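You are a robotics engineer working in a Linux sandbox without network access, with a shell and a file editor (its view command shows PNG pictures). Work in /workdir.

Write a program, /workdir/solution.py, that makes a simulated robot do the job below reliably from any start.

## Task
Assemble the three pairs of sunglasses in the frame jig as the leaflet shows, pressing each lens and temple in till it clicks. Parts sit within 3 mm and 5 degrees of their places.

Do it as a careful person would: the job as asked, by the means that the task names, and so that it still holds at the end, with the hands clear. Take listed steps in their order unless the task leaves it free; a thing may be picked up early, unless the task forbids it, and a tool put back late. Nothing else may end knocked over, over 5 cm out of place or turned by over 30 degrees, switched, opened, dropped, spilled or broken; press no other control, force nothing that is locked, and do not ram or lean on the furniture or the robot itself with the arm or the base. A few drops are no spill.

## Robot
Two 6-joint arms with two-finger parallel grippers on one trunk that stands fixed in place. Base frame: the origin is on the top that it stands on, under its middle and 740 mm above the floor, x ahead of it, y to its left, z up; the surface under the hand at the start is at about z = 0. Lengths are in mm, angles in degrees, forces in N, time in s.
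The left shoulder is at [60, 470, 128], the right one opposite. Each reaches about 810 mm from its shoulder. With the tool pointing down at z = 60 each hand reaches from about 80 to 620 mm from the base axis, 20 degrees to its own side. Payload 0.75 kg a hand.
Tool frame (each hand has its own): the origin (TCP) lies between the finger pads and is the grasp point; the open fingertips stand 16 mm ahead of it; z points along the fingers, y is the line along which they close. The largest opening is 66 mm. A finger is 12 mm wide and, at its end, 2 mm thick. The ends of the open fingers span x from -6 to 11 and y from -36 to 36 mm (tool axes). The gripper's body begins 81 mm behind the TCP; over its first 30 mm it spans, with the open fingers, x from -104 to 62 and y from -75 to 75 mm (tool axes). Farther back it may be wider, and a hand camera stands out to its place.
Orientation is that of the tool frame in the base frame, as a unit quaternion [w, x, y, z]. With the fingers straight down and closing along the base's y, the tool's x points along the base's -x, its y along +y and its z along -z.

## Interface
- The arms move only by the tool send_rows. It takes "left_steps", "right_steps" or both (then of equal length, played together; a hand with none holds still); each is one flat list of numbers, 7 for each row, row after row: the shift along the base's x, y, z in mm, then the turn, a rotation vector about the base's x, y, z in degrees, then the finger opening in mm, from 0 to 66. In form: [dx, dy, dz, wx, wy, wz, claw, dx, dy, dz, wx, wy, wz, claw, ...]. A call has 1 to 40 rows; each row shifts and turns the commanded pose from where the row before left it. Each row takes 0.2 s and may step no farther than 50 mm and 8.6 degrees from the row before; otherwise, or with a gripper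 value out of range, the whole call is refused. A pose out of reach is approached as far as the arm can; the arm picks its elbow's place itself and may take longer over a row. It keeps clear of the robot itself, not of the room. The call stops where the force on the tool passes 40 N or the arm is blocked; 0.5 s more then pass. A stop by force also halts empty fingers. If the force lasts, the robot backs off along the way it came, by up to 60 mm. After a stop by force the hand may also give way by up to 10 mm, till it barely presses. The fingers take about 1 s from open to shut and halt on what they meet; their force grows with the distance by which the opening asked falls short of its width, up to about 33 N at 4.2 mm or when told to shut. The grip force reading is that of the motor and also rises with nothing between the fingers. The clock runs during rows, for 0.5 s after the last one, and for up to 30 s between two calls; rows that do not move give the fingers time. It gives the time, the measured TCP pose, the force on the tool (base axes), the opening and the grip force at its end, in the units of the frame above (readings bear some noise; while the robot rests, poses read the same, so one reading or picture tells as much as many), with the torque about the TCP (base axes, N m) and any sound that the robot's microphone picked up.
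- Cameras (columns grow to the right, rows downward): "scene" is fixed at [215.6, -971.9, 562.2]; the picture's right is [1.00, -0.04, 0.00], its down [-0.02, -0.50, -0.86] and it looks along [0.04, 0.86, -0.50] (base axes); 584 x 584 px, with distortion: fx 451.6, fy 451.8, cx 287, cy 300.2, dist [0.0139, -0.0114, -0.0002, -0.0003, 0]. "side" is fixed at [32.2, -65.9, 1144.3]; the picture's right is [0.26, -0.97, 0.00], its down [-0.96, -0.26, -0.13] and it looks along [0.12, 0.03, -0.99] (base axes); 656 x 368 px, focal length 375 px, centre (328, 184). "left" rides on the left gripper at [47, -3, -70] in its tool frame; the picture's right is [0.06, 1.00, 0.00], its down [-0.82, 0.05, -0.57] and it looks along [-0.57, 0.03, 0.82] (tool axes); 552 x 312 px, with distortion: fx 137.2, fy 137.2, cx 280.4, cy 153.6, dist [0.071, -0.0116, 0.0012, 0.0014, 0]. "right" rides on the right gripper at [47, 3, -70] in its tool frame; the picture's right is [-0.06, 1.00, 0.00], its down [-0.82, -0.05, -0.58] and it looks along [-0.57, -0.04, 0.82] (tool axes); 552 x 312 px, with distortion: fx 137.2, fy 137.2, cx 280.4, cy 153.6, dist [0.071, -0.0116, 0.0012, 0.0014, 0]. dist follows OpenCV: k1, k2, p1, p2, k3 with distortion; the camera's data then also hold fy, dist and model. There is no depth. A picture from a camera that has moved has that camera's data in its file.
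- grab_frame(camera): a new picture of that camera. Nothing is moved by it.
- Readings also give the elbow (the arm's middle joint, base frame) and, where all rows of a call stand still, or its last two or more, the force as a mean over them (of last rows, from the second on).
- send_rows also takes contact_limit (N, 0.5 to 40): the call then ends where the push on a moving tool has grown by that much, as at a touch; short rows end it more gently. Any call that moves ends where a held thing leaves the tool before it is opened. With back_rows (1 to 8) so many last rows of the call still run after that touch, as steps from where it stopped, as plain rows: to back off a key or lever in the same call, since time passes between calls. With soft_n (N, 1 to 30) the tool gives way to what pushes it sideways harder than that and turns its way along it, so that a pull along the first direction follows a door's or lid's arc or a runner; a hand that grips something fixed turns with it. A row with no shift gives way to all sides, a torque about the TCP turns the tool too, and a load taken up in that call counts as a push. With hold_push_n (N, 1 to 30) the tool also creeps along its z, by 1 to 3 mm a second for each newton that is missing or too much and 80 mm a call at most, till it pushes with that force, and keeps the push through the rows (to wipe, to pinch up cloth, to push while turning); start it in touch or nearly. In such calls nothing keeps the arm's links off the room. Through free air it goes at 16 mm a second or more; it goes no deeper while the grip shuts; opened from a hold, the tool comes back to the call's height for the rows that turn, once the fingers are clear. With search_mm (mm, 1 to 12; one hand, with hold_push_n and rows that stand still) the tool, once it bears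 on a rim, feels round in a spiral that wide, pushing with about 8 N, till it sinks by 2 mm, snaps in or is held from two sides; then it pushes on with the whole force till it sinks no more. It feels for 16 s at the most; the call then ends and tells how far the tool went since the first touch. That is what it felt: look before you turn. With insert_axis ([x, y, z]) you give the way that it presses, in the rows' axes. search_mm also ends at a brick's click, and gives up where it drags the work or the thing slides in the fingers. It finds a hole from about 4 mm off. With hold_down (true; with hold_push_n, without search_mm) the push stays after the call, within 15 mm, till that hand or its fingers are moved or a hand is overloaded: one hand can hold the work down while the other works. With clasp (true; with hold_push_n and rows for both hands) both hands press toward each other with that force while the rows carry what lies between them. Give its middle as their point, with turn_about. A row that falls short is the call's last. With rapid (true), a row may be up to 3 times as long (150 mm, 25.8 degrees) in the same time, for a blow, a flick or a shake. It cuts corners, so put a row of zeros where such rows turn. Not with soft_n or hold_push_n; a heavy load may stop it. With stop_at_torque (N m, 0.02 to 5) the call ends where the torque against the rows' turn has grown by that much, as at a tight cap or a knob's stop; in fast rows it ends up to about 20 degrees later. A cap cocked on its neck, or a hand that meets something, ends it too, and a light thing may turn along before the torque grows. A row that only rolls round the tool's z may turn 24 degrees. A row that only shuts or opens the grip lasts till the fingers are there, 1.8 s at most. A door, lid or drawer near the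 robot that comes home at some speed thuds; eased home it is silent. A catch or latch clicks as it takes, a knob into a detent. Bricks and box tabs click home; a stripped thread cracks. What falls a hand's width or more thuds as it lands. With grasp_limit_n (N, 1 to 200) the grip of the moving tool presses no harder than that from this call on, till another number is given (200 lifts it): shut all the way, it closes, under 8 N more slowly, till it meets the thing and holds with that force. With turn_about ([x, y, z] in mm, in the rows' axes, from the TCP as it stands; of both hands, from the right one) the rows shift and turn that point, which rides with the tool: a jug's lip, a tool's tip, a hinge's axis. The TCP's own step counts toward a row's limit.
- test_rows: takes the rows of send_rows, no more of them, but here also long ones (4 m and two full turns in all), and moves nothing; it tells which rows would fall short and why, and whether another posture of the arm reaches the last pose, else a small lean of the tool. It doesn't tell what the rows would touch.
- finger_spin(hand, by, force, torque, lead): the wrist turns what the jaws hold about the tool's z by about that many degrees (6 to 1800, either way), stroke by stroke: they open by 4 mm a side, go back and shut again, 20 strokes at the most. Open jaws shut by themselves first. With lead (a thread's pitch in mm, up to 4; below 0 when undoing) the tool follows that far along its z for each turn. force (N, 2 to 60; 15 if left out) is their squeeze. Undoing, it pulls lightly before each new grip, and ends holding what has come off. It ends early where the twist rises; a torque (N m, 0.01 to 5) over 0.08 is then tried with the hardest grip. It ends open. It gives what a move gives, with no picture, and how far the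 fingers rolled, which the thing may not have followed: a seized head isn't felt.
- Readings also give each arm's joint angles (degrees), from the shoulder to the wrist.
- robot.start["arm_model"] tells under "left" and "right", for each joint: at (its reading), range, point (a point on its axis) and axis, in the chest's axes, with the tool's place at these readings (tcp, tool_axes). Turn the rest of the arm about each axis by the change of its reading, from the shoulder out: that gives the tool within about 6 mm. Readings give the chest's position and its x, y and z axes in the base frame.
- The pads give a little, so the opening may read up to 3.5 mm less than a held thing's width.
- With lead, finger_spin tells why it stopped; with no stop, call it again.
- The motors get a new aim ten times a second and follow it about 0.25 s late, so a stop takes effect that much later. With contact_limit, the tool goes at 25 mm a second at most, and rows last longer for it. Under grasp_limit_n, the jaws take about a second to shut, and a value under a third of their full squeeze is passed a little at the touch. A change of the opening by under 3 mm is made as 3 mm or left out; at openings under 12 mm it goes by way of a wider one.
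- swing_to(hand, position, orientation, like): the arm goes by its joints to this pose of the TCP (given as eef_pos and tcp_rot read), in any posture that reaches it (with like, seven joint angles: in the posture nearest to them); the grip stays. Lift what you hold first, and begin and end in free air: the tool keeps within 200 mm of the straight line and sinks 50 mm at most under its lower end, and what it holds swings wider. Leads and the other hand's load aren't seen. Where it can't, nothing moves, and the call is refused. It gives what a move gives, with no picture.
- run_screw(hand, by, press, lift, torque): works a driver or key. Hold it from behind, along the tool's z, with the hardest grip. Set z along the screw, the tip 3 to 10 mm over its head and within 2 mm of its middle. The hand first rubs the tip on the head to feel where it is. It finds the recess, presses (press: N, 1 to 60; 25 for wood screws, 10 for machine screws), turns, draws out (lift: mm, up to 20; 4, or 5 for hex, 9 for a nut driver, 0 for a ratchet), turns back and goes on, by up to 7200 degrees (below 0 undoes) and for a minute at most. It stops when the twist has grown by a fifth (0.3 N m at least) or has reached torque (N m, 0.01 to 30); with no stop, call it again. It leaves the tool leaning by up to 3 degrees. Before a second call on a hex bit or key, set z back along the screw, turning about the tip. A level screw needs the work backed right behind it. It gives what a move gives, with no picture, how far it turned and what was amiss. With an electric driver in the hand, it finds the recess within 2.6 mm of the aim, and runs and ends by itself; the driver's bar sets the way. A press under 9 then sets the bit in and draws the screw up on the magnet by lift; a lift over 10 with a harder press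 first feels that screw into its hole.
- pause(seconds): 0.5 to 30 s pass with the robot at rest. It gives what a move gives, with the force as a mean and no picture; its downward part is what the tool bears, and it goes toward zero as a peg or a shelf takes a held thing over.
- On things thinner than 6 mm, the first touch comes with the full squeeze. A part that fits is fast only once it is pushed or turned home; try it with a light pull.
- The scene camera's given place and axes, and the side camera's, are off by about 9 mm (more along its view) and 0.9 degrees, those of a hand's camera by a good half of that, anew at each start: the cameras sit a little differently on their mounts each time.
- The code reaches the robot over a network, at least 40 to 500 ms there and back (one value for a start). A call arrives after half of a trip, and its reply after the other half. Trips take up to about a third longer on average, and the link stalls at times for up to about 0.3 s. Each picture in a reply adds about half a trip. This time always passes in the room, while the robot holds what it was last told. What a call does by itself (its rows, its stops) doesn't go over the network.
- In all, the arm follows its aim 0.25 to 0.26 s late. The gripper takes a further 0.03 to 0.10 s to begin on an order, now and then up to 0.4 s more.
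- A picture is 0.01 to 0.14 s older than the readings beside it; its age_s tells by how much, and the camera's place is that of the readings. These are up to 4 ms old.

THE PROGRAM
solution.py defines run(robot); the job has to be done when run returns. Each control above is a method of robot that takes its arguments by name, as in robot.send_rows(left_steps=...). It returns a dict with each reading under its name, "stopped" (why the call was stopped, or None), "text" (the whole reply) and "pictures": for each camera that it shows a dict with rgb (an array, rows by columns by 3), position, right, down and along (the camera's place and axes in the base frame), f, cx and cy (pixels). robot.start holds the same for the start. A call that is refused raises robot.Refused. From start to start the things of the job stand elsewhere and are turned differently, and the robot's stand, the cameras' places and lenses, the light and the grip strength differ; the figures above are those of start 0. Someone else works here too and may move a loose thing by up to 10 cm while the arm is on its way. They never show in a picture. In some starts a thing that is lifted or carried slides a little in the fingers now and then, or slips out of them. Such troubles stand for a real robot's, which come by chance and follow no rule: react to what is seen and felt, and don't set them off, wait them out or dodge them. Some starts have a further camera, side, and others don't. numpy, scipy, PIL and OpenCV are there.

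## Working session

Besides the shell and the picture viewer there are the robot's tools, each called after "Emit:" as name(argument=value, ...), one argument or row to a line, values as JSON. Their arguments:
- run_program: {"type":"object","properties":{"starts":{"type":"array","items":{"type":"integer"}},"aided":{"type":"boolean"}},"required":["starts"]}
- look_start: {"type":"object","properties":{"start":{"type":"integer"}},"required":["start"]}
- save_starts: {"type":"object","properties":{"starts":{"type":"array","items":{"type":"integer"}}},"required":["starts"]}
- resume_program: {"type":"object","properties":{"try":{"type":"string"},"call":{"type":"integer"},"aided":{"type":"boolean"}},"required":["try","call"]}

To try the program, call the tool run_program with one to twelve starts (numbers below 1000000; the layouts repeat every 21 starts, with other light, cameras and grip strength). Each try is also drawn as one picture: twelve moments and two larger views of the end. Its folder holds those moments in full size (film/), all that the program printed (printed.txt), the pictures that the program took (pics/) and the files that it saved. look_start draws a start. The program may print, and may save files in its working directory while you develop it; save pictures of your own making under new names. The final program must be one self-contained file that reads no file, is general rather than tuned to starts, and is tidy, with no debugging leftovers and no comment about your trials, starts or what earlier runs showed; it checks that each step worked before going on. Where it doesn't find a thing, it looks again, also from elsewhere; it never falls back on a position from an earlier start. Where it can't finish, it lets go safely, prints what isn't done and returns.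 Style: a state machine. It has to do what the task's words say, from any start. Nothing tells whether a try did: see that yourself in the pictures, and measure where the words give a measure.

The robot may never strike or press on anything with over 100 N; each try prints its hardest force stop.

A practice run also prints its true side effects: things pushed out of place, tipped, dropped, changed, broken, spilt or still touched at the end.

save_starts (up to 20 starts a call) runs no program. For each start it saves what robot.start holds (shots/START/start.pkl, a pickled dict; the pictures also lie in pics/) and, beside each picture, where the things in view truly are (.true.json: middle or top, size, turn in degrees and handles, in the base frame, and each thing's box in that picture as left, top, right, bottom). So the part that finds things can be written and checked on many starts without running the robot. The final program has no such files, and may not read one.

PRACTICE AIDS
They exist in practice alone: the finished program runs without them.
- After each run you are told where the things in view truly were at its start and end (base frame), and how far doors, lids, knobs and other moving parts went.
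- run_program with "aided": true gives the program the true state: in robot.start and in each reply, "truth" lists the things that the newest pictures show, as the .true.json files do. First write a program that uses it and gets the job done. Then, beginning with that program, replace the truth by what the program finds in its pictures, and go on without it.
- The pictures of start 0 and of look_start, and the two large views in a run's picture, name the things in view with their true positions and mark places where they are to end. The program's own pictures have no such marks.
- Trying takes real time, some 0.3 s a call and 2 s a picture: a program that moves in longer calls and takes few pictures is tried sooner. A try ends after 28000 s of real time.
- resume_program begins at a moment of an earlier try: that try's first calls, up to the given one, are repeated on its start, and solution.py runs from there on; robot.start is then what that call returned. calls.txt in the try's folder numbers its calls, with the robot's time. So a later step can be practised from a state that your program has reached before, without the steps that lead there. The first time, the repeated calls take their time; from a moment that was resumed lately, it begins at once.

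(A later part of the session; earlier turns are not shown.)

```bash
cd /workdir && ls && wc -l src/* && cat hook.py && cat mk.py && cat src/j_job.py
```

```text
G.pkl
__pycache__
al_005_start20.pkl
al_005_start5.pkl
ba.py
cal.pkl
dev.py
dry.py
ed.py
fing.pkl
fing1.py
fing2.py
fing3.py
fing4.py
fing80.pkl
fingx.pkl
front.pkl
geo.py
harness.py
hook.py
inj.py
jig3.py
jigmap.pkl
jigmap.py
jigmap2.py
kin1.py
lens.pkl
lib.py
m_front.py
m_lens.py
m_temple.py
m_temple2.py
mk.py
p1.py
p10.py
p2.py
p3.py
p4.py
p5.py
p6.py
p7.py
p8.py
p9.py
p_common.py
p_exp.py
p_ins.py
p_plain.py
p_run.py
pics
plug.py
rng.sh
runs
sb.sh
shots
solution.py
src
src_v10
src_v5
src_v6
src_v7
src_v8
src_v9
start0
t1.py
t10.py
t11.py
t12.py
t13.py
t14.py
t15.py
t16.py
t17.py
t18.py
t19.py
t2.py
t20.py
t21.py
t22.py
t23.py
t24.py
t25.py
t26.py
t27.py
t28.py
t29.py
t3.py
t30.py
t31.py
t32.py
t33.py
t34.py
t35.py
t36.py
t37.py
t38.py
t39.py
t4.py
t40.py
t41.py
t42.py
t43.py
t44.py
t45.py
t46.py
t47.py
t48.py
t49.py
t5.py
t50.py
t51.py
t52.py
t53.py
t54.py
t55.py
t56.py
t57.py
t6.py
t60.py
t61.py
t62.py
t63.py
t64.py
t65.py
t7.py
t8.py
t9.py
temple.pkl
temple2.pkl
util.py
v
views.pkl
   139 src/a_geometry.py
   150 src/b_models.py
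   296 src/c_vision.py
   311 src/d_arm.py
    91 src/e_calibration.py
   166 src/f_room.py
   208 src/g_finding.py
    94 src/h_handling.py
   203 src/i_planning.py
   456 src/j_job.py
  2114 total
def exp(state,job=job):
    restore_commands(job,'039_start33',310); arm=job.room.arms[1]; W=lambda t:builtins.print(t,where(arm,'grey left'),carry(arm.pose,PADS).round(1),arm.opening)
    W('open'); arm.glide(raised(arm.pose,28),8); W('up')
    held=arm.pose; goal=job.filled['front','red',0].pose@shift(0,EYE_CENTRE,RIM_TOP)
    tool=pinch(carry(goal,(-1,-4,1.5)),heading(-held[:3,0]),-np.degrees(np.arcsin(held[2,0])),True); arm.set_claw(0,5)
    for force in (3,6):
        arm.descend(raised(tool,8),PADS,2.5); arm.glide(raised(tool,-1),3); W('touch')
        path=np.array([arm.reach(shift(y=k)@arm.pose) for k in np.arange(0,10.1,1.)]); ways=np.clip(np.diff(path,axis=0)/0.02,-1,1)
        arm.drive([arm.friction.aim(q,w)+arm.strain(np.array([0,0,-force])) for q,w in zip(path[1:],ways)]); W('dragged')
        arm.relax(); arm.glide(raised(arm.pose,28),8); W('up')
job.run=exp
"""mk.py: dev build of solution.py; 'final' = sources only, dev lines stripped"""
import sys,glob,re
src='\n\n'.join(open(f).read() for f in sorted(glob.glob('/workdir/src/*.py')))
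if sys.argv[1:]==['final']:
    src=''.join(l for l in src.splitlines(True) if not l.rstrip().endswith('# dev')); src=re.sub(r'\n{4,}','\n\n\n',src)
else:
    for f in ['harness.py','p_plain.py']+(sys.argv[1:] or ['p_run.py']): src+='\n\n'+open('/workdir/'+f).read()
compile(src,'solution.py','exec'); open('/workdir/solution.py','w').write(src)
# ---------------------------------------------------------------- the job, as a state machine

PLACES = ([("front", colour, 0) for colour in STATIONS]
          + [(kind, colour, side) for kind in ("lens", "temple") for side in (1, -1) for colour in STATIONS])
FRAME_REDNESS = {"red": 1.7, "brown": 0.98, "black": 0.57}
REDNESS = {"front": FRAME_REDNESS, "temple": FRAME_REDNESS, "lens": {"red": 0.52, "brown": 1.15, "black": 0.1}}
LIKELY, SURE = {"front": 0.3, "lens": 0.3, "temple": 0.33}, {"front": 0.5, "lens": 0.4, "temple": 0.5}
MOST_TRIES, MOST_SETBACKS = 8, 45
LENS_PRESSES = [(0, 20), (0, 28), (2.5, 28), (4, 32), (0, 36)]
PLUG_AIMS = [(-0.1, -0.4), (-0.1, -0.4), (-0.3, -0.8), (0.2, -0.7), (-0.5, -0.4), (0, 0), (-0.4, -1.1), (0.4, -0.2)]


def name(place):
    kind, colour, side = place
    return f"the {colour} pair's {['', 'left ', 'right '][side]}{kind}"


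def station(colour):
    return shift(STATIONS[colour], 0, JIG_TOP)


def identify(parts, places):
    """Gives the places of one kind to the parts whose colour and hand suit them best."""
    misfit = np.array([[abs(part.redness - REDNESS[kind][colour]) for kind, colour, _ in places] for part in parts])
    merit = np.array([[side * part.leftness + part.quality for *_, side in places] for part in parts])
    owners = {}
    for row, column in zip(*linear_sum_assignment(np.reshape(5 * misfit - merit, (len(parts), len(places))))):
        part, (_, colour, side) = parts[row], places[column]
        if misfit[row, column] < 0.4:
            owners[places[column]], part.colour = part, colour
            if side == -part.side:
                part.pose = twin(part).pose
                part.set_side(side)
    return owners


class Job:
    """Each state is a method that does one step, checks it, and returns the next state."""

    def __init__(self, robot):
        self.robot, self.room = robot, Room([Arm(robot, "left"), Arm(robot, "right")])
        self.filled, self.tries = {}, dict.fromkeys(PLACES, 0)
        self.uncalibrated, self.searches, self.setbacks = list(self.room.arms), 0, 0
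        self.place = self.part = self.move = None

    def run(self, state):
        while state is not None:
            print(state.__name__.upper(), 't', self.robot.t, 'cpu', time.process_time())  # dev
            try:
                state = state()
            except (Setback, self.robot.Refused) as setback:
                print('SETBACK', setback, traceback.format_exc().split('\n')[-6:-4])  # dev
                self.setbacks += 1
                state = self.recover if self.setbacks < MOST_SETBACKS + 5 else self.finish

    # ------------------------------------------------------------ getting to know the workplace

    def prepare(self):
        """Raises both hands and calibrates each arm on the jig."""
        room = self.room
        for arm in room.arms:
            arm.anchor()
            if arm.pose[2, 3] < 200:
                arm.travel([arm.reach(raised(arm.pose, 200 - arm.pose[2, 3]))])
        while self.uncalibrated:
            arm = self.uncalibrated[0]
            room.park(arm.other)
            calibrate(room, arm)
            self.uncalibrated.pop(0)
            if self.uncalibrated:
                arm.other.mount = arm.mount
        return self.search

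    def search(self):
        """Looks over the whole workplace, each time from other directions, for the parts that are still missing."""
        room, shots = self.room, []
        self.searches += 1
        for arm in room.arms[::-1]:
            room.park(arm.other)
            shots += survey(room, arm, (70, 0, 35, -35)[self.searches % 4])
        print('survey', [shot.n for shot in shots])  # dev
        room.fixtures.update(find_fixtures(shots))
        shots, floor = screened(shots, room.fixtures), room.relief()
        if not room.parts and "tray" in room.fixtures:
            room.parts = [Part("lens", room.fixtures["tray"][0] @ shift(x, y, POST_TOP), int(np.sign(y))) for x, y, _ in POSTS]
        for kind, side in (("front", -1), ("lens", 1), ("lens", -1), ("temple", -1), ("temple", -1)):
            have = [part for part in room.parts if part.kind == kind and part.colour != "none" and (kind != "lens" or part.side == side)]
            lacking = (6 if kind == "temple" else 3) - len(have)
            if lacking > 0:
                found = spot(Part(kind, None, side), without(shots, room.parts), floor, AROUND_TRAY if kind == "lens" else WORKPLACE)
                room.parts += [part for part in found[:lacking] if part.quality > LIKELY[kind] and overlap(part, room.parts) < 0.8]
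                print('   spotted', kind, [(round(part.quality, 2), *part.middle.round().tolist()) for part in found[:lacking + 1]])  # dev
        return self.choose

    def inspect(self):
        """Looks at a part from close by and from several sides; looks around if it is not where it was."""
        room, part = self.room, self.part
        part.looks += 1
        arm = room.arms[0 if part.middle[1] > (20 if part.kind == "front" else 120) else 1]
        room.park(arm.other)
        arm.claw = OPEN
        shots = close_ups(room, arm, part.points, *{"front": (130, 3), "lens": (125, 2), "temple": (115, 4)}[part.kind])
        others = [other for other in room.parts if other is not part and (other.known or other.quality > SURE[other.kind])
                  and (part.kind, other.kind) != ("lens", "front")]
        shots, floor, before = without(screened(shots, room.fixtures), others), room.relief(), part.points
        part.quality = 0
        if shots:
            examine(part, shots, floor)
        print('   inspect', part, [shot.n for shot in shots], part.quality, part.middle, 'moved', norm(part.points - before).max())  # dev
        if shots and part.quality < SURE[part.kind]:
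            area = [(middle - 170, middle + 170) for middle in part.middle[:2]]
            rivals = [found for found in spot(part, shots, floor, area, 4) if overlap(found, others) < 0.8]
            if rivals and rivals[0].quality > max(part.quality + 0.05, LIKELY[part.kind]):
                part.pose, part.quality = rivals[0].pose, rivals[0].quality
                print('   instead', part.quality, part.middle)  # dev
        settled = norm(part.middle - before.mean(0)) < 25
        if part.quality > (SURE if part.looks < 2 else LIKELY)[part.kind] and (settled or part.looks > 2):
            part.known, part.redness = True, redness(part, shots)
            part.leftness += {"front": 0, "lens": part.side}[part.kind] if part.kind != "temple" else leftness(part, shots)
            print('   known', part.redness, part.leftness, part.face)  # dev
        elif part.quality < LIKELY[part.kind] - 0.08 or part.looks > 2:
            room.parts.remove(part)
        return self.choose

    # ------------------------------------------------------------ deciding

    def goal(self, place):
        """Where a part is brought before it is pressed home, and the front that takes it."""
        kind, colour, side = place
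        if kind == "front":
            return station(colour), None
        front = self.filled["front", colour, 0]
        return front.pose @ (shift(0, side * EYE_CENTRE, RIM_TOP) if kind == "lens" else shift(*SOCKET_MOUTH * [1, side, 1])), front

    def open_places(self):
        """The places of the leaflet's current step that are still to be filled."""
        places = [place for place in PLACES if place not in self.filled and self.tries[place] < MOST_TRIES
                  and (place[0] == "front" or ("front", place[1], 0) in self.filled)]
        return [place for place in places if place[0] == places[0][0]]

    def choose(self):
        """Picks the next thing to do."""
        snapshot(self.robot, self)  # dev
        room = self.room
        self.place, self.move = None, None
        if self.setbacks >= MOST_SETBACKS:
            return self.finish
        unknown = [part for part in room.loose if not part.known]
        if unknown:
            self.part = max(unknown, key=lambda part: (part.kind == "front", part.kind == "lens", part.quality))
            return self.inspect
        places = self.open_places()
        if not places:
            return self.finish
        kind = places[0][0]
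        parts = [part for part in room.loose if part.kind == kind]
        for part in parts:
            part.colour = "none"
        owners = identify(parts, [place for place in PLACES if place[0] == kind and place not in self.filled])
        for place, part in owners.items():
            if kind == "front" and place in places and is_seated(part.pose, station(place[1])):
                return self.fill(place, part)
        if kind == "front":
            places.sort(key=lambda place: len(lying_over(carry(station(place[1]), front_spine()),
                                                         [part for part in room.loose if part is not owners.get(place)], 13, -FAR)))
        elif kind == "temple":
            places.sort(key=lambda place: place not in owners or owners[place].face == WORKING_FACE)
        self.place = places[0]
        if self.place not in owners:
            self.tries[self.place] += 2
            return self.search
        self.part = owners[self.place]
        return self.plan

    def plan(self):
        """Finds a grip for the chosen part; if there is none, or others are in the way, something is set aside first."""
        room, part = self.room, self.part
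        if part.kind == "temple" and part.face != WORKING_FACE:
            move = best_move(room, part, "turn over")
        else:
            move = best_move(room, part, "assemble", *self.goal(self.place))
        move = move or best_move(room, part, "set aside")
        self.tries[self.place] += 1
        if move is None:
            part.known = False
            raise Setback(f"{name(self.place)} cannot be gripped")
        if part.kind == "lens" and norm(difference(part.pose, self.goal(self.place)[0])[:2]) < 3:
            self.move, move.arm.clicked = move, False
            return self.press
        self.move = first_move(room, move)
        print('   for', name(self.place), ':', self.move.purpose, self.move.part, self.move.part.middle, self.move.arm.side, 'cost', self.move.cost, 'open', self.move.grip.opening, self.move.grip.held[:3, 3], self.move.grip.held[:3, 2], [str(b) for b in self.move.blockers])  # dev
        return self.pick

    def fill(self, place, part):
        self.filled[place], part.done, part.known = part, True, True
        print('DONE', name(place))  # dev
        return self.choose

    # ------------------------------------------------------------ taking and laying down

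    def pick(self):
        """Looks at the part once more from right above, takes it, and lifts it."""
        room, move = self.room, self.move
        part, arm, grip = move.part, move.arm, move.grip
        room.park(arm.other)
        arm.claw = grip.opening
        room.go(arm, backed(part.pose @ grip.taking, 28))
        shots = without(screened([arm.look()], room.fixtures), [other for other in room.parts if other is not part])
        found = fit_part(part, shots, part.pose, information(1.5, 1.5, 1, 1, 1, 1))
        print('   hover', shots[0].n, found.score, found.count, difference(found.pose, part.pose))  # dev
        if found.score < 0.5 and part.looks < 3:
            part.known = False
            raise Setback(f"a {part.kind} is no longer where it was")
        part.pose, part.known, part.looks = found.pose, False, 0
        tool = part.pose @ grip.taking
        tips, play = carry(tool, finger_skin(grip.opening)), (grip.opening - grip.width) / 6.5
        if (tips[:, 2] - room.relief()(tips)).min() < 2.5:
            arm.descend(backed(tool, 9), PADS, play)
            arm.glide(tool, 4, np.array([0, 0, -2.5]))
        else:
            arm.lower(tool, PADS, 9, play)
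        print('   down', carry(arm.pose, PADS) - carry(tool, PADS), (tips[:, 2] - room.relief()(tips)).min())  # dev
        arm.set_claw(0, 7)
        print('   shut', arm.opening)  # dev
        if abs(arm.opening - grip.width) > 2.3:
            self.let_go(arm, grip.opening)
            raise Setback(f"the fingers did not get hold of a {part.kind}")
        arm.load, arm.grip = part, grip.held @ shift(*(inverse(tool) @ arm.pose)[:3, 3] * [1, 0, 1])
        for pose in way_up(room, arm):
            arm.glide(pose, 8)
        self.check_load(arm, False)
        return {"set aside": self.set_down, "turn over": self.hand_over}.get(
            move.purpose, {"front": self.seat, "lens": self.lay_in, "temple": self.plug_in}[part.kind])

    def check_load(self, arm, settled=True):
        if arm.opening < EMPTY:
            raise Setback(f"a {arm.load.kind} has slipped from the fingers")
        return measure_load(self.room, arm, settled)

    @staticmethod
    def let_go(arm, opening, retreat=None):
        """Opens the fingers where they are and draws them away, upwards unless a shift of the tool is given."""
        arm.relax()
        if arm.load is not None:
            arm.load.pose, arm.load = arm.pose @ inverse(arm.grip), None
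        arm.set_claw(opening, 4)
        arm.glide(backed(arm.pose, 28) if retreat is None else arm.pose @ retreat, 8)

    def set_down(self):
        """Lays the held part on a bare place of the mat."""
        room = self.room
        arm = next(arm for arm in room.arms if arm.load is not None)
        part, pose = arm.load, free_place(room, arm)
        print('   place', pose[:3, 3], heading(pose[:3, 2]))  # dev
        room.go(arm, raised(pose @ arm.grip, 30))
        self.check_load(arm)
        arm.glide(raised(pose @ arm.grip, 8))
        arm.glide(pose @ arm.grip, 4, np.array([0, 0, -1.5]))
        self.let_go(arm, arm.opening + 10)
        part.pose = pose
        return self.choose

    def hand_over(self):
        """Turns a temple over by passing it, upright, to the other hand."""
        room, giver = self.room, self.move.arm
        temple, taker = giver.load, giver.other
        pose, grip = meeting(room, giver)
        print('   meeting', pose[:3, 3], heading(pose[:3, 0]))  # dev
        room.go(giver, pose @ giver.grip)
        self.check_load(giver)
        tool, taker.claw = temple.pose @ grip, 36
        room.go(taker, tool @ shift(z=-50))
        taker.look()  # dev
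        taker.glide(tool)
        taker.look()  # dev
        taker.set_claw(0, 7)
        print('   taken', taker.opening, difference(taker.pose, tool))  # dev
        if not EMPTY < taker.opening < 9:
            self.let_go(taker, 36, shift(z=-50))
            raise Setback("the other hand did not get hold of the temple")
        taker.load, taker.grip = temple, inverse(temple.pose) @ taker.pose
        self.let_go(giver, 26, shift(z=-45))
        room.park(giver)
        return self.set_down

    # ------------------------------------------------------------ assembling

    def seat(self):
        """Lowers a front into its station; whether it sits there is seen when it is inspected next."""
        room, arm = self.room, self.move.arm
        front, goal = arm.load, station(arm.load.colour)
        room.go(arm, raised(goal @ arm.grip, 30))
        shot, = without([self.check_load(arm)], room.parts, 2)
        jig = fit(lambda at, reach: JIG.observe(shot, at, reach), np.eye(4), information(1.5, 1.5, 1.5, 0.3, 0.3, 0.3), (2, 1, 0.7))
        print('   jig', jig.score, jig.count, difference(jig.pose, np.eye(4)))  # dev
        tool, middle = jig.pose @ goal @ arm.grip, inverse(arm.grip)[:3, 3]
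        arm.lower(raised(tool, 8), middle, 6, 1.2)
        arm.glide(tool, 3, np.array([0, 0, -4.0]))
        print('   seat', difference(arm.pose @ inverse(arm.grip), jig.pose @ goal))  # dev
        self.let_go(arm, arm.opening + 10)
        front.pose = goal
        return self.choose

    def lay_in(self):
        """Lays a lens on the rim of its eye."""
        room, arm = self.room, self.move.arm
        lens, (goal, front) = arm.load, self.goal(self.place)
        room.go(arm, raised(goal @ arm.grip, 30))
        goal = register(room, self.check_load(arm), front) @ goal
        tool, middle = goal @ arm.grip, inverse(arm.grip)[:3, 3]
        tool = raised(tool, max(goal[2, 3] - carry(tool, finger_skin(arm.opening))[:, 2].min(), 0))
        arm.clicked = False
        arm.lower(tool, middle, 9, 0.8)
        print('   laid', difference(arm.pose @ inverse(arm.grip), goal))  # dev
        self.let_go(arm, arm.opening + 8)
        lens.pose = raised(goal, -1)
        return self.press

    def press(self):
        """Presses the middle of a lens with the shut fingers till it clicks; if it will not, it is rubbed into the eye."""
        arm, lens = self.move.arm, self.move.part
        arm.look()  # dev
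        held = lens.pose @ self.move.grip.held
        tool = pinch(carry(lens.pose, (-1, 0, LENS_THICKNESS)), heading(-held[:3, 0]), -np.degrees(np.arcsin(held[2, 0])), True)
        if norm(difference(arm.pose, tool)[:3]) > 50:
            self.room.park(arm.other)
            self.room.go(arm, raised(tool, 30))
        arm.set_claw(0, 5)
        for radius, most in LENS_PRESSES:
            arm.descend(raised(tool, 6), PADS, 2.5)
            arm.glide(raised(tool, -2), 3)
            if radius:
                arm.rub(radius, 3)
            for force in arm.pressing(4, most):
                print('   F', force, carry(arm.pose, PADS) - lens.pose[:3, 3], arm.reply[arm.side + '_force'], arm.clicked)  # dev
            arm.relax()
            arm.glide(raised(arm.pose, 30), 8)
            if arm.clicked:
                break
            arm.look()  # dev
        else:
            raise Setback("the lens did not click")
        goal, front = self.goal(self.place)
        lens.pose = raised(goal, LENS_SEAT - RIM_TOP)
        front.model = Model(front.model.pieces + [carry(inverse(front.pose) @ lens.pose, lens.model.pieces[0])])
        return self.fill(self.place, lens)

    def plug_in(self):
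        """Steers a temple's plug into its socket under both cameras' eyes and pushes it till it clicks."""
        room, arm = self.room, self.move.arm
        temple, (socket, front) = arm.load, self.goal(self.place)
        room.go(arm, raised(socket @ arm.grip, 30))
        self.check_load(arm)
        arm.other.claw, arm.clicked = OPEN, False
        mouth, watch = socket, watch_point(room, arm.other, socket)
        if watch is not None:
            room.go(arm.other, watch)
        for aside in PLUG_AIMS:
            tip = inverse(arm.grip)[:3, 3]
            arm.descend(raised(mouth @ arm.grip, 12), tip)
            arm.sink(tip, mouth[:3, 3] + [0, 0, 7])
            mouth = measure_plug(room, arm, front, watch is not None) @ socket
            print('   leftness', temple.leftness)  # dev
            if watch is not None and temple.leftness * temple.side < 0:
                raise Setback("the temple belongs to the other side")
            if self.find_socket(arm, mouth, mouth[:3, 3] + [*aside, 0]) and self.push_home(arm, mouth):
                self.let_go(arm, 20, shift(z=-40))
                temple.pose = raised(socket, -PLUG_LENGTH)
                return self.fill(self.place, temple)
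            arm.glide(raised(arm.pose, 9), 3)
            arm.glide(raised(mouth @ arm.grip, 28))
            self.check_load(arm)
        raise Setback("the temple did not click")

    @staticmethod
    def find_socket(arm, mouth, aim):
        """Brings the plug to an aim in the socket's mouth and starts it in; tells whether it got there."""
        tip, miss = inverse(arm.grip)[:3, 3], difference(mouth, arm.load.pose)
        print('   over', miss)  # dev
        if norm(miss[:2]) > 2.5 or norm(miss[3:5]) > 2.5 or abs(miss[5]) > 4:
            return False
        miss = arm.sink(tip, aim + [0, 0, 1.2])
        print('   mouth', miss)  # dev
        if norm(miss[:2]) > 0.8:
            return False
        for _ in range(3):
            miss = aim - carry(arm.pose, tip)
            if miss[2] < 2:
                arm.inch(tip, np.r_[miss[:2] * (miss[2] < -0.3), -1.5], (1, 1, 0.6), False)
                print('   in', carry(arm.pose, tip) - mouth[:3, 3])  # dev
        return True

    @staticmethod
    def push_home(arm, mouth):
        """Pushes lightly till the plug has sunk in, and only then hard; tells whether it clicked."""
        for force in arm.pressing(3):
            depth = mouth[2, 3] - (arm.pose @ inverse(arm.grip))[2, 3]
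            print('   F', force, difference(arm.pose @ inverse(arm.grip), mouth), arm.reply[arm.side + '_force'], arm.opening, arm.clicked)  # dev
            if force >= 6 and depth < 2.7:
                break
        arm.relax()
        return arm.clicked

    # ------------------------------------------------------------ setbacks and the end

    def recover(self):
        """Gets clear, notes what has been dropped, and lays down what is still held."""
        if self.uncalibrated:
            return self.prepare
        room = self.room
        for arm in room.arms:
            arm.set_claw(arm.claw)
            if arm.load is not None and arm.opening < EMPTY:
                part, arm.load = arm.load, None
                part.pose = fallen(part, arm.pose @ inverse(arm.grip), room.relief())
            if room.gauge(arm)(arm.body(arm.q)).min() < 10:
                arm.glide(raised(arm.pose, 20), 8)
        holders = [arm for arm in room.arms if arm.load is not None]
        if holders:
            room.park(holders[0].other)
            return self.set_down
        return self.choose if self.searches else self.search

    def finish(self):
        """Lets go of what could not be laid down, takes the hands away, and tells what is not done."""
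        for arm in self.room.arms:
            try:
                if arm.load is not None:
                    below = self.room.gauge(arm)(arm.body(arm.q)).min()
                    while below > 3:
                        arm.glide(raised(arm.pose, -below))
                        below = self.room.gauge(arm)(arm.body(arm.q)).min()
                    self.let_go(arm, arm.opening + 10)
                self.room.park(arm)
            except (Setback, self.robot.Refused):
                print(f"The {arm.side} hand could not be taken away.")
        missing = [name(place) for place in PLACES if place not in self.filled]
        print("Not done: " + ", ".join(missing) + "." if missing else "All three pairs are assembled.")


def is_seated(pose, goal):
    miss = difference(pose, goal)
    print('   seated?', miss) if norm(miss[:2]) < 10 else None  # dev
    return norm(miss[:2]) < 2.5 and miss[2] < 1.8 and norm(miss[3:]) < 2.5


def fallen(part, pose, floor):
    """A guess at where a part lies that has fallen from a pose."""
    middle = carry(pose, part.spine).mean(0)
    rest = rz(heading(pose[:3, 2])) @ lying(part.side, WORKING_FACE) if part.kind == "temple" else rz(heading(pose[:3, 0]))
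    return shift(*middle[:2], floor(middle)) @ rest


def run(robot):
    job = Job(robot)
    job.run(job.prepare)
```

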